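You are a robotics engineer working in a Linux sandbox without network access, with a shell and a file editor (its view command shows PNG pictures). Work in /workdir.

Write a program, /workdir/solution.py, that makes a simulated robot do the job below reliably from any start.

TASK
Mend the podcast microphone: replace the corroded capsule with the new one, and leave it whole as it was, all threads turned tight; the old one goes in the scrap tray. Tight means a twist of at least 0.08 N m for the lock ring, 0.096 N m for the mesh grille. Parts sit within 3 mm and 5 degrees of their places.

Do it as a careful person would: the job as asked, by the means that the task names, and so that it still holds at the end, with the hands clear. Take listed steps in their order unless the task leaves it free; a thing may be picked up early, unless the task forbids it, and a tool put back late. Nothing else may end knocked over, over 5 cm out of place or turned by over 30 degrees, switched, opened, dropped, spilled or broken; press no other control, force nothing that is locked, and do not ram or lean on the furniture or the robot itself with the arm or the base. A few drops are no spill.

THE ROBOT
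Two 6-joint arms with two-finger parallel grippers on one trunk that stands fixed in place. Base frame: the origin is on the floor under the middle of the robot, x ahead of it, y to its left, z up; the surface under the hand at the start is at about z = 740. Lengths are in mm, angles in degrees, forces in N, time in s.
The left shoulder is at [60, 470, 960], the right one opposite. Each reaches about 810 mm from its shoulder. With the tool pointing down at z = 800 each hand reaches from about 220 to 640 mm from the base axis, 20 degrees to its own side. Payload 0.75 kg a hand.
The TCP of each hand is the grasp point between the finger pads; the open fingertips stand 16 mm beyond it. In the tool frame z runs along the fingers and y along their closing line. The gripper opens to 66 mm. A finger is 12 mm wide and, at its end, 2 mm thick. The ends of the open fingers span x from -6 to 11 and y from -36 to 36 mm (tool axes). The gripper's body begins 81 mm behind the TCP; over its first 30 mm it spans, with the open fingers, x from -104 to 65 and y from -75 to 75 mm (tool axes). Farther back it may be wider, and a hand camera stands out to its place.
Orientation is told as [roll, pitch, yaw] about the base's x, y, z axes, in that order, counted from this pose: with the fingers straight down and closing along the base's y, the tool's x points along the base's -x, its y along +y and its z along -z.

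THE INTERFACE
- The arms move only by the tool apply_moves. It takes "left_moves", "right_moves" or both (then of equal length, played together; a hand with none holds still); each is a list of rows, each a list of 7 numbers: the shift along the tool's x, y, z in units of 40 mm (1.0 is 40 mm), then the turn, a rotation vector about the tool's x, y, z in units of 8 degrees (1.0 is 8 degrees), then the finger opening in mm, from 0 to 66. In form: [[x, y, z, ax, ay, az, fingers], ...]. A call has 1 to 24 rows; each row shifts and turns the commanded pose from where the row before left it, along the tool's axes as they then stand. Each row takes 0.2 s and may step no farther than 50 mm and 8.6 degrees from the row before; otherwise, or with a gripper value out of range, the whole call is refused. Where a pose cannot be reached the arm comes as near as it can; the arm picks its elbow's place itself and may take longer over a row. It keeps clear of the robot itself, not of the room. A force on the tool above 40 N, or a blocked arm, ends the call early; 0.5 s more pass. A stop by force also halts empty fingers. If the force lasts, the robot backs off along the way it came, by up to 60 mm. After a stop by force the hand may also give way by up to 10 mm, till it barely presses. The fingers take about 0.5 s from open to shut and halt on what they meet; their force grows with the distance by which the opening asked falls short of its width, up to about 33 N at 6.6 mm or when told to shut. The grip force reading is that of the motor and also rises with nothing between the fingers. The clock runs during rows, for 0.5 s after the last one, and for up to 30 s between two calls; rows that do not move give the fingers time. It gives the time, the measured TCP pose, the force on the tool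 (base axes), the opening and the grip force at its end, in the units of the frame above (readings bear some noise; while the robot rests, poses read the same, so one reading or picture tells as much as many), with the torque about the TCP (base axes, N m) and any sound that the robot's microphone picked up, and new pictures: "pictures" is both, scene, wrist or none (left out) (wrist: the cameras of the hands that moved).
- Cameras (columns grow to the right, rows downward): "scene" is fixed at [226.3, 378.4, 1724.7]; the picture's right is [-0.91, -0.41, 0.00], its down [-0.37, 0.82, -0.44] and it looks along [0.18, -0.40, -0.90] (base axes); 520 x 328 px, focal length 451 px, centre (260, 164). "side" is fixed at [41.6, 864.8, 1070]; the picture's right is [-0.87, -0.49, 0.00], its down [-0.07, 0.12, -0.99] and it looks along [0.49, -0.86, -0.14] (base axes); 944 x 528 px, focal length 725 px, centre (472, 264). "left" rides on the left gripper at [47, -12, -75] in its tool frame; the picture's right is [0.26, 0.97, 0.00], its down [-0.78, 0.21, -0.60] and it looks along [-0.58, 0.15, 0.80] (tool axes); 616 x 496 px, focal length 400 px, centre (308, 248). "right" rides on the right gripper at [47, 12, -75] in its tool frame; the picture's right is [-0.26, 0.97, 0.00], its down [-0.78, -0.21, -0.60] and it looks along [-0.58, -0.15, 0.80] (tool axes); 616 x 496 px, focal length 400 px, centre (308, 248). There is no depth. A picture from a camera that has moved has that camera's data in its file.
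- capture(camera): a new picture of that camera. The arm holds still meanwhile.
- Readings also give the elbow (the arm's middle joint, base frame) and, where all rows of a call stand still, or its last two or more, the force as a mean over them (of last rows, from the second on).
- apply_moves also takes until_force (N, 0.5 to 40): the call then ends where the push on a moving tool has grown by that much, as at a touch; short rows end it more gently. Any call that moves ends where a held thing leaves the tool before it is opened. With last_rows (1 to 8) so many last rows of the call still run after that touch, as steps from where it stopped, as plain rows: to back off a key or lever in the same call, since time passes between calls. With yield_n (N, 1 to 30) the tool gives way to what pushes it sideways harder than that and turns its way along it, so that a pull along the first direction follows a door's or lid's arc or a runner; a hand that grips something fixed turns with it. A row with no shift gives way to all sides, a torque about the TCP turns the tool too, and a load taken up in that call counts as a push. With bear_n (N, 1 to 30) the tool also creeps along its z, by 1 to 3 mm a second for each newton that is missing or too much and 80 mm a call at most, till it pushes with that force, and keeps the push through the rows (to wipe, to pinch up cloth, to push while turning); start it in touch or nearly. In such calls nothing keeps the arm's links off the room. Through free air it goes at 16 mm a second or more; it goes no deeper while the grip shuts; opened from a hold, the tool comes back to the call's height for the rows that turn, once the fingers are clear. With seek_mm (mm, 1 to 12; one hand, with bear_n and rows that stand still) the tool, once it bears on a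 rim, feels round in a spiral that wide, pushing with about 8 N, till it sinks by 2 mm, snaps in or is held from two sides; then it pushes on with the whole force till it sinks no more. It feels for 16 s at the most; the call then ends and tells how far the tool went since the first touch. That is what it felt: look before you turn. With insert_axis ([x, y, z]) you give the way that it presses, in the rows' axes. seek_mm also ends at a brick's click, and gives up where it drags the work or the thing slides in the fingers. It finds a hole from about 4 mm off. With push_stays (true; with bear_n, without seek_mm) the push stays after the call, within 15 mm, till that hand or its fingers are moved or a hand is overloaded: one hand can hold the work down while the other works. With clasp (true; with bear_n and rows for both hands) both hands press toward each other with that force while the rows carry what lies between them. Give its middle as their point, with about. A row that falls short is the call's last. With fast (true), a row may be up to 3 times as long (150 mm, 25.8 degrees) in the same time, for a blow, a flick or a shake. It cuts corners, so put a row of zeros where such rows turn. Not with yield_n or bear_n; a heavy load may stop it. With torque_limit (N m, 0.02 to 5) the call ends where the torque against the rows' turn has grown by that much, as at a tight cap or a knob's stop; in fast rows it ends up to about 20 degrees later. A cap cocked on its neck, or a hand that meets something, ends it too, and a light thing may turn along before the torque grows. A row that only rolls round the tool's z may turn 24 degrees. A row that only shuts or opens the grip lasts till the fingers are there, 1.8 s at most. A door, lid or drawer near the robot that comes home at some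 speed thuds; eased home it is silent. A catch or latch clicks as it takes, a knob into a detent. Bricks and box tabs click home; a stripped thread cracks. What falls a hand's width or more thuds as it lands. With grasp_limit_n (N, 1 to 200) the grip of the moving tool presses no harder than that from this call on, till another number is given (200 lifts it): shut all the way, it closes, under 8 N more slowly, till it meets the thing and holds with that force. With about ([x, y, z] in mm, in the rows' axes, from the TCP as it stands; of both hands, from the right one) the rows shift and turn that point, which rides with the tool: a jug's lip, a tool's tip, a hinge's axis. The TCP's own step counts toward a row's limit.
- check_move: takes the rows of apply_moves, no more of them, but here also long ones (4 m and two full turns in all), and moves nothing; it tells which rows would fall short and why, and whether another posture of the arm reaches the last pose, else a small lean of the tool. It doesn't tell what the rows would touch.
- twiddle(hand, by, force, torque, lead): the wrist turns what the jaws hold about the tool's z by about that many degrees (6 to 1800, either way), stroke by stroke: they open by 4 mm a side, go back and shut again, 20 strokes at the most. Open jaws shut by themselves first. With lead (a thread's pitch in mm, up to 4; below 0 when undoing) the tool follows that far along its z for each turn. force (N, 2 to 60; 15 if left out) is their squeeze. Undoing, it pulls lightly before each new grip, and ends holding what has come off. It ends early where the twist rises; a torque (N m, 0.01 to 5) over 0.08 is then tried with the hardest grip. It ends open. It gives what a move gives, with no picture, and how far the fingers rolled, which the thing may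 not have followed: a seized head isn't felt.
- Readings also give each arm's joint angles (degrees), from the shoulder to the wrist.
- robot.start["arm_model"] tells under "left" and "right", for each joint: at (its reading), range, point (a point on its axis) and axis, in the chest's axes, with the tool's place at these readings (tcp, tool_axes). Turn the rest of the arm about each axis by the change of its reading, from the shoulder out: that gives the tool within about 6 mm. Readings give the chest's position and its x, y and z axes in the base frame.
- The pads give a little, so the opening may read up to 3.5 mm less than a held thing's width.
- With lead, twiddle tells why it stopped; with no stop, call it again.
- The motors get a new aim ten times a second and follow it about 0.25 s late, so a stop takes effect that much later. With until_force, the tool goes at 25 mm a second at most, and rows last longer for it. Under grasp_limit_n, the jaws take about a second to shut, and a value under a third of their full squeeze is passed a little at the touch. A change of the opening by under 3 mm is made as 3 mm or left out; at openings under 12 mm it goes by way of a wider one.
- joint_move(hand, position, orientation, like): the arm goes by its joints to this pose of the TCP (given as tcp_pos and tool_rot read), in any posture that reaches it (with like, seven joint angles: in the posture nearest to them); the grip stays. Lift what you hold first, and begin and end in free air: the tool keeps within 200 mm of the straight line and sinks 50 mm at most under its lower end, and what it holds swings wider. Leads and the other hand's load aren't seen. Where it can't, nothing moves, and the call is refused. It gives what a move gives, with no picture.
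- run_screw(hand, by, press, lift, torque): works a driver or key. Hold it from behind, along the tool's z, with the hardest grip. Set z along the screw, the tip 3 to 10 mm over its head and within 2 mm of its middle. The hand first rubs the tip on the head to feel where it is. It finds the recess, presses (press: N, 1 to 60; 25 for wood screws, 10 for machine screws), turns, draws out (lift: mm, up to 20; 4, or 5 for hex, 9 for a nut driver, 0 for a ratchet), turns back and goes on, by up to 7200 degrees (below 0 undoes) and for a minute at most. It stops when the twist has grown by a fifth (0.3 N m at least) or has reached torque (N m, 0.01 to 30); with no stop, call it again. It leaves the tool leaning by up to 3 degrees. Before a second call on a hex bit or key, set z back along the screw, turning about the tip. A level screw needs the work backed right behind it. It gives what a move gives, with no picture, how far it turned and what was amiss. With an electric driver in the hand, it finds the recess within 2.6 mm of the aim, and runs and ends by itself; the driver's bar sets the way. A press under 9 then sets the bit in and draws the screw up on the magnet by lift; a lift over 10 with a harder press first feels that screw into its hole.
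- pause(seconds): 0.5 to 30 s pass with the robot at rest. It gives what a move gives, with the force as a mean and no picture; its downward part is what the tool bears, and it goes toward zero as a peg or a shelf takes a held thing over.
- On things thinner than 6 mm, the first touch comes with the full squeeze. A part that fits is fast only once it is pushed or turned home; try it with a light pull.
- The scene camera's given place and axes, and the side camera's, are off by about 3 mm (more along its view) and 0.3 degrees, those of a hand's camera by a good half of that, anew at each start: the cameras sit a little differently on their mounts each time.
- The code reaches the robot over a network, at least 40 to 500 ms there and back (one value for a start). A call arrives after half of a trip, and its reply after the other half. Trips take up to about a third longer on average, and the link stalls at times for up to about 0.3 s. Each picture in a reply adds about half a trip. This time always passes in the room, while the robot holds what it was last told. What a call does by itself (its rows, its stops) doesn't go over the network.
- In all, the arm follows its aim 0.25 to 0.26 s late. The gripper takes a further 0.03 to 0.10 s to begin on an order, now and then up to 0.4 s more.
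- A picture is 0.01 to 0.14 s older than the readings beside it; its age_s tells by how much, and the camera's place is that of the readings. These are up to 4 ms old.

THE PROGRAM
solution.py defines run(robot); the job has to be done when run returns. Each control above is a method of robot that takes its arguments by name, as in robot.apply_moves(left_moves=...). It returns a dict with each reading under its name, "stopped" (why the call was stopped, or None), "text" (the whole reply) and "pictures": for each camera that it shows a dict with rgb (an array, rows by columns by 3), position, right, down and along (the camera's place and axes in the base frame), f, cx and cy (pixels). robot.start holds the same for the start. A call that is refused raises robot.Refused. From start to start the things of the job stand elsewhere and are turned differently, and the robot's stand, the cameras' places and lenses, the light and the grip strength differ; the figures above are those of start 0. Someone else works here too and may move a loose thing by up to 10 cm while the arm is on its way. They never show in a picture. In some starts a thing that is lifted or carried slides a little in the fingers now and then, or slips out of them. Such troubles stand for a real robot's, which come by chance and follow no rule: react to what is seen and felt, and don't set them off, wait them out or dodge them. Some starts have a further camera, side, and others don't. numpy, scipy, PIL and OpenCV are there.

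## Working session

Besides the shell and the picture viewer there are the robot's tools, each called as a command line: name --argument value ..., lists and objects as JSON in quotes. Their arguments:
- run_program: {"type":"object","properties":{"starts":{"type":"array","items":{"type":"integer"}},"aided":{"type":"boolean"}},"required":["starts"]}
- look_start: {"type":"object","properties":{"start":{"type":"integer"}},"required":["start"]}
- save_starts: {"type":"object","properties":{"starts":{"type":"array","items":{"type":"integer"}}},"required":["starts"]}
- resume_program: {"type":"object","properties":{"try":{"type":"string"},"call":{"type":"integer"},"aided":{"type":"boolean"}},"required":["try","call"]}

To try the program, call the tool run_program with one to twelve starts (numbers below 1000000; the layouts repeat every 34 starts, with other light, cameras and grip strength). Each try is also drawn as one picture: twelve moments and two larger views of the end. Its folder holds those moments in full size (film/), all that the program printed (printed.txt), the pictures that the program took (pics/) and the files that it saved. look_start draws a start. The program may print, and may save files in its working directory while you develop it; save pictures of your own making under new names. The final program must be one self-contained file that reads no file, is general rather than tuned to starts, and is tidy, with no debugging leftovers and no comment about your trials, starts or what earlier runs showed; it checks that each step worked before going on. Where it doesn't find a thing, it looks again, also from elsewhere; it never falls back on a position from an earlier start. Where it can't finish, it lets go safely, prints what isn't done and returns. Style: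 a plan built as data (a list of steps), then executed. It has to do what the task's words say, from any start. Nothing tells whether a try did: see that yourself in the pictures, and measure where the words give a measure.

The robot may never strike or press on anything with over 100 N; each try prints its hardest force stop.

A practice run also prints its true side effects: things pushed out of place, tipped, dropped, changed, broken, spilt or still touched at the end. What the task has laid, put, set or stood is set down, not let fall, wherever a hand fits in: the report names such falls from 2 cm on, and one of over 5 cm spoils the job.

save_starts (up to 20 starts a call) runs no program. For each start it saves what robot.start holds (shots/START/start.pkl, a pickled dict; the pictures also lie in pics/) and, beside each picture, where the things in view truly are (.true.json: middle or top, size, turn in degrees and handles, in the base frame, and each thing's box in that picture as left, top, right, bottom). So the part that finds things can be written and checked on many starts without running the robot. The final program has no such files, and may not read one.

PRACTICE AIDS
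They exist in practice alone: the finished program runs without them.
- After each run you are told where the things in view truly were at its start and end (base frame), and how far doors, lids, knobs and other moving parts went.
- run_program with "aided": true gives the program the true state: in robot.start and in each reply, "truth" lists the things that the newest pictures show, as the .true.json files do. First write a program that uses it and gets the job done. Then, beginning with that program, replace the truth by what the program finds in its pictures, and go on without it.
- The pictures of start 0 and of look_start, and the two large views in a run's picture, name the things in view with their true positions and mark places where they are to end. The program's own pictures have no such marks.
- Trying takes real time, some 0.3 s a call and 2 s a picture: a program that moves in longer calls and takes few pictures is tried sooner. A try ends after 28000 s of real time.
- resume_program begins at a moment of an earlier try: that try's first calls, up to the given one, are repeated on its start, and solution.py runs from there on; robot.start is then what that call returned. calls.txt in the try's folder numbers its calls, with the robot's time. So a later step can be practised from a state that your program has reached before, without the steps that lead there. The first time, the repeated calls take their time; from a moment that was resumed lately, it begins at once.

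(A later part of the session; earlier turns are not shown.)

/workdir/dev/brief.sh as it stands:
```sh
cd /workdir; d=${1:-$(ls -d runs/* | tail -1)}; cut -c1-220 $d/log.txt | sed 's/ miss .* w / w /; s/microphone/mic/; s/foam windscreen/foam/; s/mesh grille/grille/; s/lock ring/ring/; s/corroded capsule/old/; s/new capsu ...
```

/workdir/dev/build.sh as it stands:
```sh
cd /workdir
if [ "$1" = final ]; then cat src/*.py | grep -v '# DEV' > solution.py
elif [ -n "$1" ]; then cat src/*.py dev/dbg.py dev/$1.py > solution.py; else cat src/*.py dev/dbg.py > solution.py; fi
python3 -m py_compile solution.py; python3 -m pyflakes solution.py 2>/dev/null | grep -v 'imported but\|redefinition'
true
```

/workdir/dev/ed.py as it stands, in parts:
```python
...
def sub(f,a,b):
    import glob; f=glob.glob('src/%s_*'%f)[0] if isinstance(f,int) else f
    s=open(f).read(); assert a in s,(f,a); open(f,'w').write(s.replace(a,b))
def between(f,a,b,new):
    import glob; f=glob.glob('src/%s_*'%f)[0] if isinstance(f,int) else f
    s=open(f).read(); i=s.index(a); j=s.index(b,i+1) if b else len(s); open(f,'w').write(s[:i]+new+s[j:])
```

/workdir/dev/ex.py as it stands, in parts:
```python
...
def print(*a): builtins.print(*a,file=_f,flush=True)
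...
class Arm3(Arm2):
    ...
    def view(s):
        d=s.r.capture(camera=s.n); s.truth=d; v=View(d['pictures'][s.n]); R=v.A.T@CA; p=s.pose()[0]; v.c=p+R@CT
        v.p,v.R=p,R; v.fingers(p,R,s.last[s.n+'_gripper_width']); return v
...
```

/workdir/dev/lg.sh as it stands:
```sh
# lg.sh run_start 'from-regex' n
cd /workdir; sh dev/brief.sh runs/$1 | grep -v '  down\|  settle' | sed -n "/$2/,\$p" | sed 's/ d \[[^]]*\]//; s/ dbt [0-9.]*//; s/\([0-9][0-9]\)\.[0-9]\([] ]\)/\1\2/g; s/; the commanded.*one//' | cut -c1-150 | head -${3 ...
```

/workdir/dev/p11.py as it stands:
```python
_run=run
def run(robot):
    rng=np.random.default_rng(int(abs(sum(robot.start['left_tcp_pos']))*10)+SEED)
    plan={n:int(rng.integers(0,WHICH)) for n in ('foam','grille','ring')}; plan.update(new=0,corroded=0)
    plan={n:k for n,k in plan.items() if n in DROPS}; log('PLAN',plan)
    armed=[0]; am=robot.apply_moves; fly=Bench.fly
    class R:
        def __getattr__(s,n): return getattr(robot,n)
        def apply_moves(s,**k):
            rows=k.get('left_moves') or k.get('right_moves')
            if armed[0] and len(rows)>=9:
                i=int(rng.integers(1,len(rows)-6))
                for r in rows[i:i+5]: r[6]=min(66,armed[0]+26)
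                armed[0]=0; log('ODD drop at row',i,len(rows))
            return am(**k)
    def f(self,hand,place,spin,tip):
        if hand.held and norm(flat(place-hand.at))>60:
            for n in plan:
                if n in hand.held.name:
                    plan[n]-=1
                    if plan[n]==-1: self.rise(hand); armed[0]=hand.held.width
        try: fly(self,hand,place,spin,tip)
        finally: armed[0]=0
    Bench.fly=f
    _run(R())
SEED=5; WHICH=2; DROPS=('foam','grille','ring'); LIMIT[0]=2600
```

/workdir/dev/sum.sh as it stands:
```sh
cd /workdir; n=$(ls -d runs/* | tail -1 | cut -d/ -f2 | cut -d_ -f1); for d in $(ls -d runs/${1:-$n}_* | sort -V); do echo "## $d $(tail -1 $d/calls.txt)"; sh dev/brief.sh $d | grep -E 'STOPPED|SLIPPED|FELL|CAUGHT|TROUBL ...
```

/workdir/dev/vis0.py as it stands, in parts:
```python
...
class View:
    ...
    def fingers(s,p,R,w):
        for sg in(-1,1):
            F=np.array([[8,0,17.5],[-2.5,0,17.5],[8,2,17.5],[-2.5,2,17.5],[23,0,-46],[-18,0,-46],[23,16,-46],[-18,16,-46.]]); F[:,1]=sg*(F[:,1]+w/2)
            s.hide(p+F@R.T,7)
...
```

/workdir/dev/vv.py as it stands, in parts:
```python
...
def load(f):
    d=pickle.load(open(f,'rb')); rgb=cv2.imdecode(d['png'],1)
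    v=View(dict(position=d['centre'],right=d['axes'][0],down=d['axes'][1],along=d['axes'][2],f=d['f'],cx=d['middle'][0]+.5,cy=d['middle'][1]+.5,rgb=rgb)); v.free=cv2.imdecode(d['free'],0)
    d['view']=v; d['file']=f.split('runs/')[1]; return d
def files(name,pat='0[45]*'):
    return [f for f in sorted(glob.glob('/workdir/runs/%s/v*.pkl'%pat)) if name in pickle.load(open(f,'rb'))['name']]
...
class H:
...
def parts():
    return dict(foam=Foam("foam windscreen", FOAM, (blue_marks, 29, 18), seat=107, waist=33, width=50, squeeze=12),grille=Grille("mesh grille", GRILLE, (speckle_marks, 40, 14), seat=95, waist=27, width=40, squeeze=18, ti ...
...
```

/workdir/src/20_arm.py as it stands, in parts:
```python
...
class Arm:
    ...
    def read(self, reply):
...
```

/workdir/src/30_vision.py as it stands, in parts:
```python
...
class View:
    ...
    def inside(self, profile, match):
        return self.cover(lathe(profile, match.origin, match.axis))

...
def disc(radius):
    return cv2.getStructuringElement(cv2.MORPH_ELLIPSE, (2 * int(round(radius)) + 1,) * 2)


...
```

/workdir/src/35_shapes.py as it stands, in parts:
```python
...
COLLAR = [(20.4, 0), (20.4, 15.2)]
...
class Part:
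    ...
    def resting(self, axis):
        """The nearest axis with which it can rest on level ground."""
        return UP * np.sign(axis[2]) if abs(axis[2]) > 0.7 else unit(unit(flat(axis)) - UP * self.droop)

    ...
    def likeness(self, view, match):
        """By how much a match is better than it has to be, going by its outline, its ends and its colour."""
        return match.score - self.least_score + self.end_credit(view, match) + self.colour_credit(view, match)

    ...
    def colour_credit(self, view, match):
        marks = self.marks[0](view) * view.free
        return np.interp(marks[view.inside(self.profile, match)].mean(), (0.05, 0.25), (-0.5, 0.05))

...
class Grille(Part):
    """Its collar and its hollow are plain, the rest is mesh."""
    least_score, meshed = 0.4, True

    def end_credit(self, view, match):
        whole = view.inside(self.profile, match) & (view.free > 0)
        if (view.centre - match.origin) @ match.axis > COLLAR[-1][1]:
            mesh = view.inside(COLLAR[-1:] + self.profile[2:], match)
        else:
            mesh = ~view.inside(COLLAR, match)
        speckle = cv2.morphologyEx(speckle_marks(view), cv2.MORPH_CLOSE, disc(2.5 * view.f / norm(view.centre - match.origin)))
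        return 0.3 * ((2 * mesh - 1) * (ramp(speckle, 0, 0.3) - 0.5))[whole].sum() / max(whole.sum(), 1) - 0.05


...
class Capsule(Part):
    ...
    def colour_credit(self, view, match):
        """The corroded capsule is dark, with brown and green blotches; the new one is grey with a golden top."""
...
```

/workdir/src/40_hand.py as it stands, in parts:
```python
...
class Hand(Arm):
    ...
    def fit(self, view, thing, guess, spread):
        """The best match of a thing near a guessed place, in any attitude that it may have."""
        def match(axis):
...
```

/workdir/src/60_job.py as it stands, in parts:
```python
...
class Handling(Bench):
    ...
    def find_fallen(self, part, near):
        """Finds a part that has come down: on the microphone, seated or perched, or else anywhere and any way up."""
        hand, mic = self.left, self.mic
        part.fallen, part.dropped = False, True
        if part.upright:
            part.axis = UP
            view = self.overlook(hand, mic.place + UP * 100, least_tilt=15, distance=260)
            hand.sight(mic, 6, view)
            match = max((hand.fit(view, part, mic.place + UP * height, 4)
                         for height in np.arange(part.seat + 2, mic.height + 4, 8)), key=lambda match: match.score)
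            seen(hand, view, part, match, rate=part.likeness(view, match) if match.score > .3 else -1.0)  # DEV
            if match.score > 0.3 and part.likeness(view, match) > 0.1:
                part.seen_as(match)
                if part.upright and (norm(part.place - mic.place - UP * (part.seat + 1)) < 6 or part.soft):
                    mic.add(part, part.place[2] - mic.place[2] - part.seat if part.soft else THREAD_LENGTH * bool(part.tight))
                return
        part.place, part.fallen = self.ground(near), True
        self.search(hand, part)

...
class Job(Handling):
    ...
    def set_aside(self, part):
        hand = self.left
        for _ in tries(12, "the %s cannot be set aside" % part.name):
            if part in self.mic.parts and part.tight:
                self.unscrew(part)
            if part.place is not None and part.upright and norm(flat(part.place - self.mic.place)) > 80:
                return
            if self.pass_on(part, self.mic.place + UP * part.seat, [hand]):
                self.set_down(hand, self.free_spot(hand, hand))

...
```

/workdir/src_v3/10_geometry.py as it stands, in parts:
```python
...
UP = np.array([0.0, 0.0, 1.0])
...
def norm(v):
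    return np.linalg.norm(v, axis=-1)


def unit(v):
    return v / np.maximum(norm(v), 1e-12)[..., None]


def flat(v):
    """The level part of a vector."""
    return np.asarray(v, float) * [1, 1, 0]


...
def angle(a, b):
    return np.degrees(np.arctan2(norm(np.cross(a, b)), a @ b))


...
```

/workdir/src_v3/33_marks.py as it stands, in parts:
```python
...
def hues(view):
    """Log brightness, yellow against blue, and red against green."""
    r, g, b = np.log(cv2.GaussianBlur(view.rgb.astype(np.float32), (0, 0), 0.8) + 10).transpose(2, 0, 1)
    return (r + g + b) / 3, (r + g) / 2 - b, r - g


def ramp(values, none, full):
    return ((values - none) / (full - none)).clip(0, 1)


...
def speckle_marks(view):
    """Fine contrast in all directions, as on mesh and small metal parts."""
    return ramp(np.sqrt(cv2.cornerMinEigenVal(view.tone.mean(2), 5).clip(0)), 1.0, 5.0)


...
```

View /workdir/t.png

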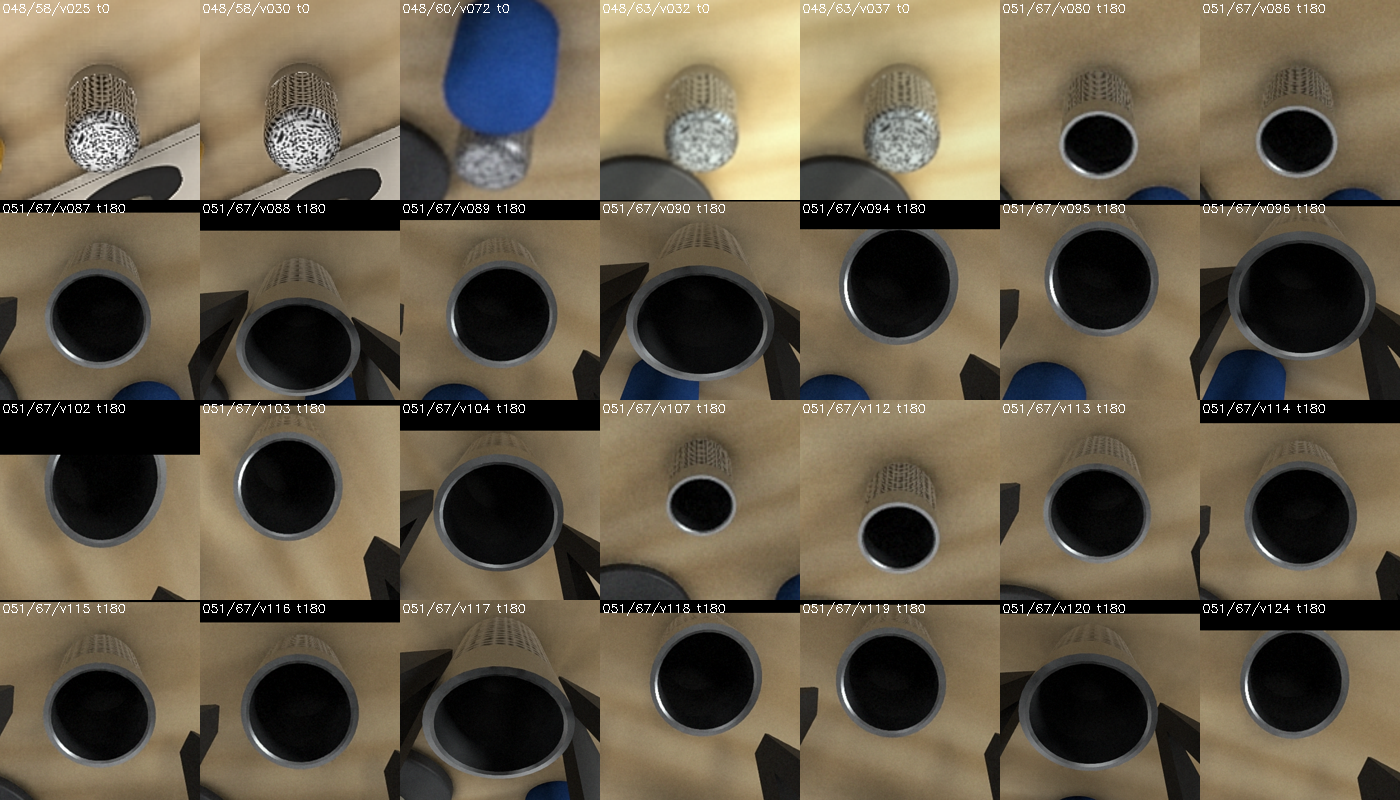

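```bash
cd /workdir; cat > /tmp/e.py <<'E'
exec(open('/workdir/dev/ed.py').read())
between(35,'class Foam(Part):','class Ring(Part):','''class Cap(Part):
    """It is open at its foot, where it shows dark. shades are those of its closed and of its open end."""
    shades = 0.2, 0.6

    def end_credit(self, view, match):
        light = hues(view)[0]
        for height, sign in ((0, -1), (self.height, 1)):
            end = view.inside([(15, height)], match) & (view.free > 0)
            if sign * unit(view.centre - match.origin - match.axis * height) @ match.axis > 0.3 and end.any():
                shade = np.percentile(light[view.inside(self.profile, match)], 85) - light[end].mean()
                self.dev = sign, shade  # DEV
                return sign * np.interp(shade, self.shades, (0.15, -0.15))
        return 0.0


class Foam(Cap):
    """It squashes in the fingers."""
    soft = True


class Grille(Cap):
    """Its collar is plain, the rest is mesh."""
    least_score, meshed, shades = 0.4, True, (0.7, 1.3)

    def end_credit(self, view, match):
        return super().end_credit(view, match) or self.collar_credit(view, match)

    def collar_credit(self, view, match):
        whole, mesh = view.inside(self.profile, match) & (view.free > 0), ~view.inside(COLLAR, match)
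        speckle = cv2.morphologyEx(speckle_marks(view), cv2.MORPH_CLOSE, disc(2.5 * view.f / norm(view.centre - match.origin)))
        return 0.3 * ((2 * mesh - 1) * (ramp(speckle, 0, 0.3) - 0.5))[whole].sum() / max(whole.sum(), 1)


''')
E
cat dev/ed.py; python3 /tmp/e.py; grep -c "class Ring" src/35_shapes.py; python3 - <<'E'
exec(open('/workdir/dev/vv.py').read())
import collections
def both(name,f):
    d=load(f); v=d['view']; p=parts()[name]; p.dropped=True; h=H(); h.p=d['p']; out=[]; t=d['T'].get('tilt',0)
    place=flat(d['origin']+d['axis']*p.height/2)+UP*740
    right=UP if t<45 else -UP if t>135 else p.resting(d['axis'])
    for s in (1,-1):
        p.attitudes=lambda:[right*s]; m=h.fit(v,p,place,6); p.dev=(0,0); c=p.end_credit(v,m); out+=[m.score,c,*p.dev,p.colour_credit(v,m)]
    return d['file'][:11],int(round(t/90)*90),out
R=collections.defaultdict(list)
F=files('grille'); F=[f for i,f in enumerate(F) if '_start67' not in f or i%5==0]
for f in F: a,t,o=both('grille',f); R[a,t].append(o)
for k,o in R.items():
    print(k,' | '.join('%.2f %+.2f(%.1f) c%.2f/%.2f %+.2f(%.1f)'%(x[0],x[1],x[2]*x[3],x[4],x[5],x[6],x[7]*x[8]) for x in o[:5]),'WRONG',sum(x[0]+x[1]<x[5]+x[6] for x in o),len(o))
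E
```

```text
import os; os.chdir('/workdir')
def sub(f,a,b):
    import glob; f=glob.glob('src/%s_*'%f)[0] if isinstance(f,int) else f
    s=open(f).read(); assert a in s,(f,a); open(f,'w').write(s.replace(a,b))
def between(f,a,b,new):
    import glob; f=glob.glob('src/%s_*'%f)[0] if isinstance(f,int) else f
    s=open(f).read(); i=s.index(a); j=s.index(b,i+1) if b else len(s); open(f,'w').write(s[:i]+new+s[j:])
1
('048_start58', 0) 0.51 +0.15(0.0) c0.05/0.47 -0.15(-0.0) | 0.48 +0.15(0.1) c0.05/0.45 -0.15(-0.1) WRONG 0 2
('048_start60', 0) 0.33 +0.15(-0.0) c0.05/0.38 -0.15(0.0) WRONG 0 1
('048_start61', 90) 0.65 +0.06(0.0) c0.05/0.54 -0.01(0.0) | 0.64 +0.07(0.0) c0.05/0.53 -0.02(0.0) | 0.60 +0.11(0.0) c0.05/0.51 -0.01(0.0) | 0.67 +0.09(0.0) c0.05/0.53 -0.00(0.0) WRONG 0 4
('048_start62', 90) 0.64 +0.06(0.0) c0.05/0.55 +0.01(0.0) | 0.47 +0.06(0.0) c0.05/0.46 +0.01(0.0) | 0.60 +0.10(0.0) c0.05/0.51 +0.01(0.0) | 0.41 +0.10(0.0) c0.05/0.30 -0.02(0.0) | 0.38 +0.08(0.0) c0.05/0.30 -0.03(0.0) WRONG 0 5
('048_start63', 0) 0.54 +0.15(0.1) c0.05/0.45 -0.15(-0.1) | 0.51 +0.15(0.1) c0.05/0.43 -0.15(-0.1) WRONG 0 2
('051_start65', 90) 0.63 +0.05(0.0) c0.05/0.41 -0.00(0.0) | 0.57 +0.11(-1.2) c0.05/0.43 -0.12(1.2) | 0.51 +0.15(-1.5) c0.05/0.49 -0.09(0.0) | 0.56 +0.15(-1.7) c0.05/0.52 -0.15(1.7) | 0.57 +0.09(-1.2) c-0.05/0.56 -0.07(1.1) WRONG 0 8
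('051_start66', 90) 0.56 +0.05(0.0) c0.05/0.40 -0.00(0.0) | 0.58 +0.07(0.0) c0.05/0.49 -0.01(0.0) | 0.51 +0.11(0.0) c0.05/0.46 -0.04(0.0) | 0.45 +0.09(0.0) c0.05/0.33 -0.06(0.0) | 0.49 +0.08(0.0) c0.05/0.39 -0.05(0.0) WRONG 0 7
('051_start67', 180) 0.47 +0.15(-2.0) c0.05/0.43 -0.15(1.8) | 0.63 +0.15(-1.8) c0.05/0.60 +0.15(0.4) | 0.41 +0.15(-1.7) c0.05/0.43 +0.15(0.3) | 0.44 +0.15(-1.8) c0.05/0.30 -0.15(1.7) | 0.36 +0.15(-1.7) c0.05/0.29 -0.15(1.5) WRONG 2 10
('051_start68', 0) 0.66 +0.15(0.1) c0.05/0.44 -0.15(-0.1) | 0.64 +0.15(0.1) c0.05/0.42 -0.15(-0.1) | 0.63 +0.15(0.3) c0.05/0.43 -0.15(-0.2) | 0.59 +0.15(0.3) c0.05/0.41 -0.15(-0.2) WRONG 0 4
('051_start69', 0) 0.58 +0.15(0.1) c0.05/0.45 -0.15(-0.1) | 0.60 +0.15(0.1) c0.05/0.46 -0.15(-0.1) | 0.58 +0.15(0.3) c0.05/0.41 -0.15(-0.3) | 0.51 +0.15(0.3) c0.05/0.33 -0.15(-0.4) WRONG 0 4
('051_start71', 180) 0.31 +0.15(-1.8) c0.05/0.42 -0.15(1.8) | 0.68 +0.15(-2.1) c0.05/0.47 -0.15(1.9) | 0.52 +0.15(-2.2) c0.05/0.42 -0.15(1.9) | 0.58 +0.15(-2.1) c-0.13/0.48 +0.01(1.0) | 0.26 +0.15(-1.9) c-0.28/0.28 -0.15(1.5) WRONG 0 10
('051_start71', 90) 0.41 +0.15(0.4) c-0.14/0.51 +0.15(-1.8) | 0.68 +0.08(0.0) c0.05/0.53 -0.01(0.0) | 0.66 +0.08(0.0) c0.05/0.56 -0.02(0.0) | 0.57 +0.07(0.0) c0.05/0.47 -0.03(0.0) | 0.63 +0.07(0.0) c0.05/0.53 -0.02(0.0) WRONG 1 8
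('051_start73', 90) 0.52 +0.09(0.0) c0.05/0.43 +0.02(0.0) | 0.58 +0.11(0.0) c0.05/0.45 +0.01(0.0) | 0.61 +0.10(0.0) c0.05/0.47 -0.01(0.0) | 0.61 +0.09(0.0) c0.05/0.51 -0.00(0.0) WRONG 0 4
```

```bash
cd /workdir; cat > /tmp/e.py <<'E'
exec(open('/workdir/dev/ed.py').read())
sub(35,'''np.percentile(light[view.inside(self.profile, match)], 85) - light[end].mean()
''','''np.percentile(light[view.free > 0], 70) - light[end].mean()
                self.dev2 = np.percentile(light[view.inside(self.profile, match)], 85) - light[end].mean()  # DEV
''')
sub(35,'''+ self.end_credit(view, match) + self.colour''','''+ min(self.end_credit(view, match), 0.05) + self.colour''')
E
python3 /tmp/e.py; python3 - <<'E'
exec(open('/workdir/dev/vv.py').read())
import collections
R=collections.defaultdict(list)
for name in ('foam','grille'):
  for f in files(name):
    d=load(f); v=d['view']; p=parts()[name]; t=d['T'].get('tilt',0)
    if d['score']<.4: continue
    class M: origin=d['origin']; axis=d['axis']
    if t>135 and M.axis[2]>0: M.origin=M.origin+M.axis*58; M.axis=-M.axis
    p.dev=None; Cap.end_credit(p,v,M)
    if p.dev: R[name,p.dev[0],int(round(t/90)*90)].append((p.dev[1],p.dev2))
for k in sorted(R): a=np.array(R[k]); print(k,len(a),'pic',np.percentile(a[:,0],[0,10,50,90,100]).round(2).tolist(),'own',np.percentile(a[:,1],[0,10,50,90,100]).round(2).tolist())
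E
```

```text
('foam', -1, 180) 4 pic [1.86, 1.88, 1.95, 2.05, 2.08] own [1.22, 1.25, 1.33, 1.37, 1.38]
('foam', 1, 0) 43 pic [0.48, 0.53, 0.63, 0.73, 0.84] own [-0.0, 0.01, 0.07, 0.3, 0.37]
('foam', 1, 90) 1 pic [1.0, 1.0, 1.0, 1.0, 1.0] own [0.5, 0.5, 0.5, 0.5, 0.5]
('grille', -1, 90) 4 pic [1.34, 1.36, 1.5, 1.69, 1.73] own [1.18, 1.19, 1.37, 1.61, 1.66]
('grille', -1, 180) 44 pic [1.95, 2.02, 2.12, 2.23, 2.43] own [0.51, 0.65, 1.63, 1.98, 2.17]
('grille', 1, 0) 12 pic [-0.01, 0.01, 0.21, 0.42, 0.51] own [0.04, 0.05, 0.07, 0.28, 0.33]
('grille', 1, 90) 1 pic [2.19, 2.19, 2.19, 2.19, 2.19] own [0.63, 0.63, 0.63, 0.63, 0.63]
```

```bash
cd /workdir; cat > /tmp/e.py <<'E'
exec(open('/workdir/dev/ed.py').read())
sub(35,'''                self.dev2 = np.percentile(light[view.inside(self.profile, match)], 85) - light[end].mean()  # DEV
                self.dev = sign, shade  # DEV
''','')
sub(35,'''    """It is open at its foot, where it shows dark. shades are those of its closed and of its open end."""
    shades = 0.2, 0.6
''','''    """It is open at its foot, where it shows black."""
''')
sub(35,'self.shades','(0.9, 1.5)')
sub(35,'least_score, meshed, shades = 0.4, True, (0.7, 1.3)','least_score, meshed = 0.4, True')
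sub(60,'''if part.upright and (norm(''','''if angle(part.axis, UP) < 1 and (norm(''')
E
python3 /tmp/e.py; sh dev/lg.sh 051_start66 'bring the' 14; sh dev/lg.sh 051_start66 'back in its' 8; grep -o "micro [0-9-]* [0-9-]* " runs/051_start66/log.txt | uniq | tr '\n' ';'; grep "^spot\|^set down" runs/051_start66/log.txt | cut -c1-60
```

```text
== bring the mic within reach t96
  #16 see mic [393 -17 740] score 0.62
  #17 see mic [393 -17 741] score 0.74
grip mic t116 at [393 -16 742] w 40  
carried t120 at [364 19 741] w 40  T micro 366 18 797 y-89 t0
  #18 see mic [367 14 741] score 0.72
moved t128 at [367 13 741] w 60  T micro 368 14 796 y-89 t0
== unscrew the grille t128
  #19 see mic [366 13 740] score 0.72
  #20 see mic [366 14 740] score 0.69
grip grille t142 at [366 14 836] w 39  
undone t152 at [367 11 834] w 56  T micro 368 14 796 y-89 t0 | grille 368 14 865 y-135 t0
  #21 see mic [366 14 740] score 0.68
grip grille t160 at [366 13 836] w 39  
== put the mic back in its place t1300
== push the foam on t1300
way foam left 35 cramp 0.40
  #122 see foam [359 61 739] score 0.44
  #123 see foam [367 73 735] score 0.41
way foam left 35 cramp 0.00
  #124 see foam [369 61 736] score 0.33
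  #125 see mic [364 16 740] score 0.81
micro 394 -17 ;micro 366 18 ;micro 368 14 ;micro 367 14 ;micro 367 15 ;micro 366 15 ;micro 366 16 ;micro 365 16 ;micro 365 17 ;spot [314.0 148.0 740.0] [0.0 0.0 1.0] cramp 0.00 1
spot [324.0 152.0 740.0] [0.0 0.0 1.0] cramp 0.00 1
spot [370.0 158.0 740.0] [1.0 -0.0 -0.0] cramp 0.00 5
set down t322 at [370.7 155.7 739.0] miss [-0.5 -0.6 0.2] sp
spot [342.0 156.0 740.0] [0.0 0.0 1.0] cramp 0.00 2
set down t371 at [342.2 155.7 740.9] miss [0.3 1.2 0.1] spin
spot [438.0 140.0 740.0] [0.0 0.0 1.0] cramp 0.00 1
set down t507 at [438.4 139.5 740.8] miss [0.2 -0.0 0.3] spi
spot [232.0 0.0 740.0] [0.0 0.0 1.0] cramp 0.08 2
set down t561 at [232.5 -0.6 744.4] miss [-0.0 -0.1 0.1] spi
set down t625 at [458.6 -171.7 744.6] miss [1.1 0.9 1.0] spi
spot [382.0 230.0 740.0] [-1.0 0.1 -0.0] cramp 0.00 35
set down t798 at [385.1 230.2 740.8] miss [1.3 -0.4 0.5] spi
spot [340.0 258.0 740.0] [1.0 0.1 -0.0] cramp 0.00 65
set down t860 at [342.9 257.3 739.4] miss [0.4 -0.2 0.2] spi
spot [388.0 226.0 740.0] [0.0 0.0 1.0] cramp 0.00 11
set down t913 at [389.2 226.5 741.4] miss [0.7 -0.2 0.1] spi
```

```bash
cd /workdir; cat > /tmp/e.py <<'E'
exec(open('/workdir/dev/ed.py').read())
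sub(60,'''part.upright and norm(flat(part.place - self.mic.place)) > 80:''','''part.upright and norm(flat(part.place - self.mic.place)) > 80 + 40 * part.dropped:''')
E
python3 /tmp/e.py; rm -rf src_v3; cp -r src src_v3; sed -i '$d' dev/p11.py; echo "SEED=7; WHICH=2; DROPS=('new','corroded','grille'); LIMIT[0]=2600" >> dev/p11.py; sh dev/build.sh p11
```

```text
(no output)
```

run_program --starts '[74,75,76,77,78,79,80,81]' --aided true

```text
start 74: the program ran to its end; ended at 1070 s after 376 calls; force stops 0; side effects: mic capsule old on the floor; mic capsule old was dropped, not set down; picture: runs/052_start74/film.png
truly, at the start (base frame, mm): podcast microphone middle [322.0, 33.0, 796.0], turned -113.0 degrees; new capsule middle [450.0, -19.0, 755.0], turned 128.0 degrees; foam windscreen middle [322.0, 33.0, 876.0], turned -113.0 degrees; mesh grille middle [322.0, 33.0, 864.0], turned -113.0 degrees; scrap tray top [462.0, -134.0, 744.0], turned 121.0 degrees; capsule holder middle [362.0, -140.0, 746.0], turned 90.0 degrees; black keycap middle [362.0, 356.0, 745.0], turned -84.0 degrees; orange keycap middle [422.0, 356.0, 745.0], turned -99.0 degrees; scrap tray middle [462.0, -134.0, 753.0], turned 121.0 degrees; purple keycap middle [362.0, 408.0, 745.0], turned -92.0 degrees; blue keycap middle [422.0, 408.0, 745.0], turned -84.0 degrees; jog wheel middle [542.0, 350.0, 748.0], turned 90.0 degrees; leaflet middle [651.0, 43.0, 873.0], turned -87.0 degrees; green keycap middle [482.0, 408.0, 745.0], turned -90.0 degrees; red keycap middle [362.0, 460.0, 745.0], turned -94.0 degrees; white keycap middle [422.0, 460.0, 745.0], turned -99.0 degrees
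truly, at the end (base frame, mm): podcast microphone middle [322.0, 33.0, 796.0], turned -113.0 degrees; new capsule middle [450.0, -19.0, 755.0], turned 128.0 degrees; foam windscreen middle [430.0, 135.0, 769.0], turned -99.0 degrees; lock ring middle [419.0, 227.0, 747.0], turned 103.0 degrees; mesh grille middle [338.0, 180.0, 769.0], turned 90.0 degrees; scrap tray top [462.0, -134.0, 744.0], turned 121.0 degrees; red plug middle [408.0, -565.0, 745.0], turned 90.0 degrees; red plug middle [408.0, -525.0, 745.0], turned 90.0 degrees; red keycap middle [362.0, 460.0, 745.0], turned -94.0 degrees; keypad case middle [462.0, 610.0, 757.0], turned -90.0 degrees; white keycap middle [422.0, 460.0, 745.0], turned -99.0 degrees; purple keycap middle [362.0, 408.0, 745.0], turned -92.0 degrees; blue keycap middle [422.0, 408.0, 745.0], turned -84.0 degrees; yellow keycap middle [482.0, 460.0, 745.0], turned -92.0 degrees; black keycap middle [362.0, 356.0, 745.0], turned -84.0 degrees; red patch lead middle [524.0, -545.0, 742.0]
Trying again, because the mesh grille has slipped from the fingers.
Trying again, because the corroded capsule has slipped from the fingers.
Stopped, because the corroded capsule is nowhere to be seen. Not done: put the corroded capsule in the scrap tray; put the new capsule in; put the lock ring on; tighten the lock ring; put the mesh grille on; tighten the mesh grille; put the microphone back in its place; push the foam windscreen on; take the hands away.

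start 75: the program ran to its end; ended at 807 s after 378 calls; force stops 0; side effects: none; picture: runs/052_start75/film.png
truly, at the start (base frame, mm): podcast microphone middle [369.0, 96.0, 796.0], turned -101.0 degrees; new capsule middle [387.0, -48.0, 755.0], turned -75.0 degrees; foam windscreen middle [369.0, 96.0, 876.0], turned -101.0 degrees; mesh grille middle [369.0, 96.0, 864.0], turned -101.0 degrees; scrap tray top [402.0, -170.0, 744.0], turned -90.0 degrees; capsule holder middle [262.0, -140.0, 746.0], turned 90.0 degrees; scrap tray middle [402.0, -170.0, 753.0], turned -90.0 degrees; leaflet middle [606.0, 105.0, 873.0], turned -93.0 degrees; orange keycap middle [322.0, 356.0, 745.0], turned -99.0 degrees; black keycap middle [262.0, 356.0, 745.0], turned -84.0 degrees; jog wheel middle [442.0, 350.0, 748.0], turned 90.0 degrees; blue keycap middle [322.0, 408.0, 745.0], turned -84.0 degrees; purple keycap middle [262.0, 408.0, 745.0], turned -92.0 degrees; green keycap middle [382.0, 408.0, 745.0], turned -90.0 degrees; white keycap middle [322.0, 460.0, 745.0], turned -99.0 degrees; red keycap middle [262.0, 460.0, 745.0], turned -94.0 degrees
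truly, at the end (base frame, mm): podcast microphone middle [369.0, 96.0, 796.0], turned -101.0 degrees; new capsule middle [583.0, -166.0, 752.0], turned -112.0 degrees; foam windscreen middle [395.0, 238.0, 769.0], turned -85.0 degrees; lock ring middle [266.0, -6.0, 747.0], turned 68.0 degrees; mesh grille middle [292.0, 213.0, 769.0], turned 94.0 degrees; corroded capsule middle [415.0, -169.0, 759.0], turned -107.0 degrees; scrap tray top [411.0, -164.0, 744.0], turned -91.0 degrees; keypad case middle [362.0, 610.0, 757.0], turned -90.0 degrees; red plug middle [308.0, -565.0, 745.0], turned 90.0 degrees; red plug middle [308.0, -525.0, 745.0], turned 90.0 degrees; white keycap middle [322.0, 460.0, 745.0], turned -99.0 degrees; red keycap middle [262.0, 460.0, 745.0], turned -94.0 degrees; red patch lead middle [424.0, -545.0, 742.0]; yellow keycap middle [382.0, 460.0, 745.0], turned -92.0 degrees; blue keycap middle [322.0, 408.0, 745.0], turned -84.0 degrees; purple keycap middle [262.0, 408.0, 745.0], turned -92.0 degrees
Trying again, because the corroded capsule has slipped from the fingers.
Trying again, because the new capsule has slipped from the fingers.
Trying again, because the right hand does not reach [ 321. -173.  736.].
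Trying again, because the right hand does not reach [224. -70. 867.].
Trying again, because the right hand does not reach [224. -70. 867.].
Trying again, because the right hand does not reach [224. -70. 867.].
Trying again, because the right hand does not reach [224. -70. 867.].
Trying again, because the right hand does not reach [224. -70. 867.].
Trying again, because the right hand does not reach [224. -70. 867.].
Trying again, because the right hand does not reach [224. -70. 867.].
Trying again, because the right hand does not reach [224. -70. 867.].
Stopped, because the work on the new capsule keeps going wrong. Not done: put the new capsule in; put the lock ring on; tighten the lock ring; put the mesh grille on; tighten the mesh grille; put the microphone back in its place; push the foam windscreen on; take the hands away.

start 76: the program ran to its end; ended at 1084 s after 663 calls; force stops 0; side effects: none; picture: runs/052_start76/film.png
truly, at the start (base frame, mm): podcast microphone middle [316.0, -9.0, 796.0], turned -71.0 degrees; new capsule middle [492.0, 29.0, 755.0], turned -50.0 degrees; foam windscreen middle [316.0, -9.0, 876.0], turned -71.0 degrees; mesh grille middle [316.0, -9.0, 864.0], turned -71.0 degrees; scrap tray top [481.0, -72.0, 744.0], turned 72.0 degrees; capsule holder middle [362.0, -140.0, 746.0], turned 90.0 degrees; scrap tray middle [481.0, -72.0, 753.0], turned 72.0 degrees; black keycap middle [362.0, 356.0, 745.0], turned -84.0 degrees; purple keycap middle [362.0, 408.0, 745.0], turned -92.0 degrees; blue keycap middle [422.0, 408.0, 745.0], turned -84.0 degrees; jog wheel middle [542.0, 350.0, 748.0], turned 90.0 degrees; green keycap middle [482.0, 408.0, 745.0], turned -90.0 degrees; red keycap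 middle [362.0, 460.0, 745.0], turned -94.0 degrees; white keycap middle [422.0, 460.0, 745.0], turned -99.0 degrees; leaflet middle [706.0, 88.0, 873.0], turned -84.0 degrees; yellow keycap middle [482.0, 460.0, 745.0], turned -92.0 degrees
truly, at the end (base frame, mm): podcast microphone middle [315.0, -6.0, 796.0], turned -70.0 degrees; new capsule middle [314.0, -6.0, 859.0], turned -76.0 degrees; foam windscreen middle [314.0, -6.0, 876.0], turned -72.0 degrees; mesh grille middle [315.0, -6.0, 864.0], turned -167.0 degrees; corroded capsule middle [485.0, -69.0, 759.0], turned 73.0 degrees; scrap tray top [483.0, -66.0, 744.0], turned 72.0 degrees; red plug middle [408.0, -565.0, 745.0], turned 90.0 degrees; red plug middle [408.0, -525.0, 745.0], turned 90.0 degrees; red keycap middle [362.0, 460.0, 745.0], turned -94.0 degrees; keypad case middle [462.0, 610.0, 757.0], turned -90.0 degrees; white keycap middle [422.0, 460.0, 745.0], turned -99.0 degrees; purple keycap middle [362.0, 408.0, 745.0], turned -92.0 degrees; blue keycap middle [422.0, 408.0, 745.0], turned -84.0 degrees; yellow keycap middle [482.0, 460.0, 745.0], turned -92.0 degrees; black keycap middle [362.0, 356.0, 745.0], turned -84.0 degrees; red patch lead middle [524.0, -545.0, 742.0]
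Trying again, because the mesh grille has slipped from the fingers.
Trying again, because the corroded capsule has slipped from the fingers.
Trying again, because the new capsule has slipped from the fingers.
The microphone is mended.

start 77: the program ran to its end; ended at 430 s after 200 calls; force stops 0; side effects: none; picture: runs/052_start77/film.png
truly, at the start (base frame, mm): podcast microphone middle [435.0, 195.0, 796.0], turned -53.0 degrees; new capsule middle [453.0, 57.0, 755.0], turned 41.0 degrees; foam windscreen middle [435.0, 195.0, 876.0], turned -53.0 degrees; mesh grille middle [435.0, 195.0, 864.0], turned -53.0 degrees; scrap tray top [552.0, -20.0, 744.0], turned -90.0 degrees; capsule holder middle [412.0, 10.0, 746.0], turned 90.0 degrees; scrap tray middle [552.0, -20.0, 753.0], turned -90.0 degrees; black keycap middle [412.0, 506.0, 745.0], turned -84.0 degrees; orange keycap middle [472.0, 506.0, 745.0], turned -99.0 degrees; leaflet middle [719.0, 132.0, 873.0], turned -94.0 degrees; purple keycap middle [412.0, 558.0, 745.0], turned -92.0 degrees; blue keycap middle [472.0, 558.0, 745.0], turned -84.0 degrees
truly, at the end (base frame, mm): podcast microphone middle [435.0, 195.0, 796.0], turned -53.0 degrees; new capsule middle [453.0, 57.0, 755.0], turned 41.0 degrees; foam windscreen middle [518.0, 310.0, 769.0], turned -35.0 degrees; lock ring middle [435.0, 195.0, 852.0], turned -53.0 degrees; mesh grille middle [396.0, 340.0, 769.0], turned 154.0 degrees; corroded capsule middle [435.0, 195.0, 859.0], turned -53.0 degrees; scrap tray top [552.0, -20.0, 744.0], turned -90.0 degrees; red keycap middle [412.0, 610.0, 745.0], turned -94.0 degrees; purple keycap middle [412.0, 558.0, 745.0], turned -92.0 degrees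; black keycap middle [412.0, 506.0, 745.0], turned -84.0 degrees; white keycap middle [472.0, 610.0, 745.0], turned -99.0 degrees; blue keycap middle [472.0, 558.0, 745.0], turned -84.0 degrees; orange keycap middle [472.0, 506.0, 745.0], turned -99.0 degrees; red plug middle [458.0, -415.0, 745.0], turned 90.0 degrees; yellow keycap middle [532.0, 610.0, 745.0], turned -92.0 degrees; green keycap middle [532.0, 558.0, 745.0], turned -90.0 degrees
Trying again, because the mesh grille has slipped from the fingers.
Stopped, because the mesh grille cannot be set aside. Not done: set the mesh grille aside; unscrew the lock ring; set the lock ring aside; put the corroded capsule in the scrap tray; put the new capsule in; put the lock ring on; tighten the lock ring; put the mesh grille on; tighten the mesh grille; put the microphone back in its place; push the foam windscreen on; take the hands away.

start 78: the program ran to its end; ended at 1993 s after 958 calls; force stops 0; side effects: none; picture: runs/052_start78/film.png
truly, at the start (base frame, mm): podcast microphone middle [458.0, 79.0, 796.0], turned -16.0 degrees; new capsule middle [295.0, -168.0, 755.0], turned 24.0 degrees; foam windscreen middle [458.0, 79.0, 876.0], turned -16.0 degrees; mesh grille middle [458.0, 79.0, 864.0], turned -16.0 degrees; scrap tray top [478.0, -144.0, 744.0], turned 71.0 degrees; capsule holder middle [362.0, -140.0, 746.0], turned 90.0 degrees; scrap tray middle [478.0, -144.0, 753.0], turned 71.0 degrees; black keycap middle [362.0, 356.0, 745.0], turned -84.0 degrees; orange keycap middle [422.0, 356.0, 745.0], turned -99.0 degrees; purple keycap middle [362.0, 408.0, 745.0], turned -92.0 degrees; leaflet middle [661.0, 85.0, 873.0], turned -88.0 degrees; blue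 keycap middle [422.0, 408.0, 745.0], turned -84.0 degrees; jog wheel middle [542.0, 350.0, 748.0], turned 90.0 degrees; green keycap middle [482.0, 408.0, 745.0], turned -90.0 degrees; red keycap middle [362.0, 460.0, 745.0], turned -94.0 degrees
truly, at the end (base frame, mm): podcast microphone middle [459.0, 86.0, 796.0], turned -25.0 degrees; new capsule middle [459.0, 86.0, 859.0], turned -27.0 degrees; foam windscreen middle [458.0, 87.0, 876.0], turned 23.0 degrees; mesh grille middle [459.0, 86.0, 864.0], turned 160.0 degrees; corroded capsule middle [476.0, -155.0, 756.0], turned 121.0 degrees; scrap tray top [478.0, -144.0, 744.0], turned 71.0 degrees; red plug middle [408.0, -565.0, 745.0], turned 90.0 degrees; red plug middle [408.0, -525.0, 745.0], turned 90.0 degrees; red keycap middle [362.0, 460.0, 745.0], turned -94.0 degrees; keypad case middle [462.0, 610.0, 757.0], turned -90.0 degrees; white keycap middle [422.0, 460.0, 745.0], turned -99.0 degrees; purple keycap middle [362.0, 408.0, 745.0], turned -92.0 degrees; blue keycap middle [422.0, 408.0, 745.0], turned -84.0 degrees; yellow keycap middle [482.0, 460.0, 745.0], turned -92.0 degrees; red patch lead middle [524.0, -545.0, 742.0]; black keycap middle [362.0, 356.0, 745.0], turned -84.0 degrees
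Trying again, because the corroded capsule has slipped from the fingers.
Trying again, because the new capsule has slipped from the fingers.
Trying again, because the mesh grille has slipped from the fingers.
The microphone is mended.

start 79: the program ran to its end; ended at 1167 s after 683 calls; force stops 0; side effects: none; picture: runs/052_start79/film.png
truly, at the start (base frame, mm): podcast microphone middle [414.0, 79.0, 796.0], turned -106.0 degrees; new capsule middle [618.0, 89.0, 755.0], turned -174.0 degrees; foam windscreen middle [414.0, 79.0, 876.0], turned -106.0 degrees; mesh grille middle [414.0, 79.0, 864.0], turned -106.0 degrees; scrap tray top [552.0, -70.0, 744.0], turned -90.0 degrees; capsule holder middle [412.0, -40.0, 746.0], turned 90.0 degrees; scrap tray middle [552.0, -70.0, 753.0], turned -90.0 degrees; black keycap middle [412.0, 456.0, 745.0], turned -84.0 degrees; orange keycap middle [472.0, 456.0, 745.0], turned -99.0 degrees; purple keycap middle [412.0, 508.0, 745.0], turned -92.0 degrees; blue keycap middle [472.0, 508.0, 745.0], turned -84.0 degrees; jog wheel middle [592.0, 450.0, 748.0], turned 90.0 degrees; green keycap middle [532.0, 508.0, 745.0], turned -90.0 degrees
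truly, at the end (base frame, mm): podcast microphone middle [412.0, 75.0, 796.0], turned -100.0 degrees; new capsule middle [411.0, 75.0, 859.0], turned 124.0 degrees; foam windscreen middle [412.0, 75.0, 876.0], turned -106.0 degrees; mesh grille middle [412.0, 75.0, 864.0], turned 30.0 degrees; corroded capsule middle [564.0, -61.0, 756.0], turned -38.0 degrees; scrap tray top [551.0, -70.0, 744.0], turned -90.0 degrees; red keycap middle [412.0, 560.0, 745.0], turned -94.0 degrees; purple keycap middle [412.0, 508.0, 745.0], turned -92.0 degrees; black keycap middle [412.0, 456.0, 745.0], turned -84.0 degrees; white keycap middle [472.0, 560.0, 745.0], turned -99.0 degrees; blue keycap middle [472.0, 508.0, 745.0], turned -84.0 degrees; red plug middle [458.0, -465.0, 745.0], turned 90.0 degrees; orange keycap middle [472.0, 456.0, 745.0], turned -99.0 degrees; red plug middle [458.0, -425.0, 745.0], turned 90.0 degrees; yellow keycap middle [532.0, 560.0, 745.0], turned -92.0 degrees; keypad case middle [512.0, 710.0, 757.0], turned -90.0 degrees
Trying again, because the corroded capsule has slipped from the fingers.
Trying again, because the new capsule has slipped from the fingers.
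The microphone is mended.

start 80: the program ran to its end; ended at 1371 s after 824 calls; force stops 0; side effects: none; picture: runs/052_start80/film.png
truly, at the start (base frame, mm): podcast microphone middle [401.0, 90.0, 796.0], turned -122.0 degrees; new capsule middle [361.0, -161.0, 755.0], turned 68.0 degrees; foam windscreen middle [401.0, 90.0, 876.0], turned -122.0 degrees; mesh grille middle [401.0, 90.0, 864.0], turned -122.0 degrees; scrap tray top [457.0, -106.0, 744.0], turned 177.0 degrees; capsule holder middle [362.0, -90.0, 746.0], turned 90.0 degrees; scrap tray middle [457.0, -106.0, 753.0], turned 177.0 degrees; black keycap middle [362.0, 406.0, 745.0], turned -84.0 degrees
truly, at the end (base frame, mm): podcast microphone middle [405.0, 91.0, 796.0], turned -125.0 degrees; new capsule middle [405.0, 92.0, 859.0], turned 150.0 degrees; foam windscreen middle [405.0, 92.0, 876.0], turned -124.0 degrees; mesh grille middle [405.0, 91.0, 864.0], turned 128.0 degrees; corroded capsule middle [469.0, -100.0, 756.0], turned 70.0 degrees; scrap tray top [457.0, -106.0, 744.0], turned 177.0 degrees; red keycap middle [362.0, 510.0, 745.0], turned -94.0 degrees; red plug middle [408.0, -515.0, 745.0], turned 90.0 degrees; purple keycap middle [362.0, 458.0, 745.0], turned -92.0 degrees; white keycap middle [422.0, 510.0, 745.0], turned -99.0 degrees; red plug middle [408.0, -475.0, 745.0], turned 90.0 degrees; keypad case middle [462.0, 660.0, 757.0], turned -90.0 degrees; blue keycap middle [422.0, 458.0, 745.0], turned -84.0 degrees; black keycap middle [362.0, 406.0, 745.0], turned -84.0 degrees; yellow keycap middle [482.0, 510.0, 745.0], turned -92.0 degrees; orange keycap middle [422.0, 406.0, 745.0], turned -99.0 degrees
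Trying again, because the corroded capsule has slipped from the fingers.
Trying again, because the new capsule has slipped from the fingers.
Trying again, because the mesh grille has slipped from the fingers.
The microphone is mended.

start 81: the program ran to its end; ended at 1535 s after 837 calls; force stops 0; side effects: none; picture: runs/052_start81/film.png
truly, at the start (base frame, mm): podcast microphone middle [432.0, 87.0, 796.0], turned -143.0 degrees; new capsule middle [420.0, -92.0, 755.0], turned -38.0 degrees; foam windscreen middle [432.0, 87.0, 876.0], turned -143.0 degrees; mesh grille middle [432.0, 87.0, 864.0], turned -143.0 degrees; scrap tray top [502.0, -70.0, 744.0], turned -90.0 degrees; capsule holder middle [362.0, -40.0, 746.0], turned 90.0 degrees; scrap tray middle [502.0, -70.0, 753.0], turned -90.0 degrees; black keycap middle [362.0, 456.0, 745.0], turned -84.0 degrees; orange keycap middle [422.0, 456.0, 745.0], turned -99.0 degrees; leaflet middle [711.0, 138.0, 873.0], turned -79.0 degrees; jog wheel middle [542.0, 450.0, 748.0], turned 90.0 degrees; purple keycap middle [362.0, 508.0, 745.0], turned -92.0 degrees; blue keycap middle [422.0, 508.0, 745.0], turned -84.0 degrees; green keycap middle [482.0, 508.0, 745.0], turned -90.0 degrees
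truly, at the end (base frame, mm): podcast microphone middle [432.0, 88.0, 796.0], turned -143.0 degrees; new capsule middle [432.0, 87.0, 859.0], turned 168.0 degrees; foam windscreen middle [432.0, 87.0, 876.0], turned -144.0 degrees; mesh grille middle [432.0, 88.0, 864.0], turned -126.0 degrees; corroded capsule middle [509.0, -75.0, 759.0], turned -176.0 degrees; scrap tray top [502.0, -70.0, 744.0], turned -90.0 degrees; red keycap middle [362.0, 560.0, 745.0], turned -94.0 degrees; purple keycap middle [362.0, 508.0, 745.0], turned -92.0 degrees; white keycap middle [422.0, 560.0, 745.0], turned -99.0 degrees; black keycap middle [362.0, 456.0, 745.0], turned -84.0 degrees; blue keycap middle [422.0, 508.0, 745.0], turned -84.0 degrees; red plug middle [408.0, -465.0, 745.0], turned 90.0 degrees; orange keycap middle [422.0, 456.0, 745.0], turned -99.0 degrees; yellow keycap middle [482.0, 560.0, 745.0], turned -92.0 degrees; red plug middle [408.0, -425.0, 745.0], turned 90.0 degrees; keypad case middle [462.0, 710.0, 757.0], turned -90.0 degrees
Trying again, because the mesh grille has slipped from the fingers.
Trying again, because the mesh grille has slipped from the fingers.
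Trying again, because the corroded capsule has slipped from the fingers.
Trying again, because the new capsule has slipped from the fingers.
Trying again, because the new capsule has slipped from the fingers.
The microphone is mended.
```

```bash
cd /workdir; sh dev/sum.sh 052 | grep -v '^RETRY\|^STOPPED\|^SLIPPED\|ODD drop' | cut -c1-200 | head -90
```

```text
## runs/052_start74 376 1070.3 s apply_moves
FELL [348.0 181.5 733.9] [-0.2 0.2 1.0] T grille 338 180 769 y90 t0
TROUBLE the old is nowhere to be seen

## runs/052_start75 378 807.1 s apply_moves
FELL [329.8 -20.6 739.7] [0.0 0.0 1.0] T old 331 -20 755 y-112 t0
FELL [432.1 -20.2 740.0] [-0.0 -0.0 -1.0] T new 433 -20 755 y-79 t180
way new right -40 cramp 0.06; RETRY the right hand does not reach [ 321. -173.  736.]
way new right -40 cramp 0.49; RETRY the right hand does not reach [224. -70. 867.]
TROUBLE the work on the new keeps going wrong
ODD in the way t718 at [306.5 -213.9 757.0] w 18.8  T new 311 -215 776 y78 t2
ODD in the way t753 at [487.7 -226.9 761.4] w 18.8  T new 487 -227 778 y-139 t2
ODD in the way t794 at [555.5 -168.1 777.9] w 18.8  T new 556 -165 794 y-172 t2

## runs/052_start76 663 1084.0 s apply_moves
FELL [323.3 70.6 736.4] [-0.1 0.1 1.0] T grille 319 73 769 y124 t0
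FELL [472.5 -43.6 743.7] [-0.0 -0.0 -1.0] T old 472 -43 759 y24 t180
FELL [419.6 11.0 739.3] [0.0 0.0 1.0] T new 419 12 755 y-56 t0
rise -0.18; rise 3.26; stroke 0.25 left 0.00; rise 2.74; stroke 0.25 left 0.00; CAUGHT foam; rise -0.06; 
## runs/052_start77 200 429.9 s apply_moves
FELL [428.2 285.9 739.4] [0.0 0.0 1.0] T grille 427 289 769 y151 t0
TROUBLE the grille cannot be set aside

## runs/052_start78 958 1992.5 s apply_moves
FELL [328.1 -76.9 740.1] [0.7 0.7 -0.1] T old 329 -79 752 y135 t98
FELL [339.5 -48.3 740.1] [-0.3 -0.9 -0.1] T new 341 -51 752 y-23 t98
FELL [445.6 191.6 738.5] [0.0 0.0 1.0] T grille 448 190 769 y-178 t0
CAUGHT grille; rise 2.85; stroke 0.32 left 0.00; rise -0.07; 
## runs/052_start79 683 1166.7 s apply_moves
ODD in the way t206 at [505.3 195.1 771.1] w 38.0  T grille 504 196 769 y92 t0
ODD in the way t221 at [484.6 277.1 770.3] w 38.6  T grille 483 278 769 y98 t0
ODD in the way t237 at [377.1 305.8 770.1] w 38.6  T grille 375 306 769 y94 t1
FELL [321.7 -23.2 739.9] [-0.7 -0.7 -0.1] T old 319 -23 752 y-34 t98
FELL [524.2 114.6 740.2] [0.1 1.0 -0.1] T new 524 114 752 y177 t98
way new left -40 cramp 0.37; rise 0.20; rise 3.36; stroke 0.29 left 0.00; way grille left 0 cramp 0.35; rise 2.83; stroke 0.26 left 0.00; rise 0.01; 
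## runs/052_start80 824 1370.9 s apply_moves
FELL [325.1 74.3 739.7] [-0.4 -0.9 -0.1] T old 322 81 752 y132 t98
FELL [274.1 -20.6 739.6] [-0.7 0.7 -0.1] T new 272 -13 752 y41 t98
FELL [320.4 249.7 740.6] [-0.0 -0.0 -1.0] T grille 315 252 769 y-4 t180
way grille left -40 cramp 0.13; way grille left -40 cramp 0.43; rise 2.87; tq; tq; stroke 0.19 left 0.00; rise -0.04; 
## runs/052_start81 837 1535.2 s apply_moves
FELL [297.6 90.7 739.9] [-0.0 -0.0 -1.0] T grille 294 88 769 y-132 t180
FELL [347.7 -4.5 739.4] [-0.5 0.8 -0.0] T grille 342 -4 766 y-125 t108
FELL [340.2 29.8 739.7] [0.0 0.0 1.0] T old 337 27 755 y-155 t0
way old right 5 cramp 0.00; way old right 5 cramp 0.00; ODD slid 0.8 deg 10.2 mm t736 at [333.6 39.3 767.0] w 18.8  T old 338 28 771 y-156 t0
FELL [470.9 30.3 739.5] [-1.0 0.2 -0.1] T new 469 28 752 y-92 t98
way new right 35 cramp 1.36; way new left 0 cramp 1.37; way new right 20 cramp 1.34; way new left -40 cramp 0.12; STOPPED t979 at [318.3 -115.2 852.5] w 0.0 stopped in row 7 (left hand): the held thin
FELL [298.6 -147.3 739.5] [0.7 0.7 -0.1] T new 296 -152 752 y-52 t98
way new right -40 cramp 0.31; rise -0.33; rise 2.99; stroke 0.23 left 0.00; rise 1.78; stroke 0.25 left 0.00; rise -0.03; 
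```

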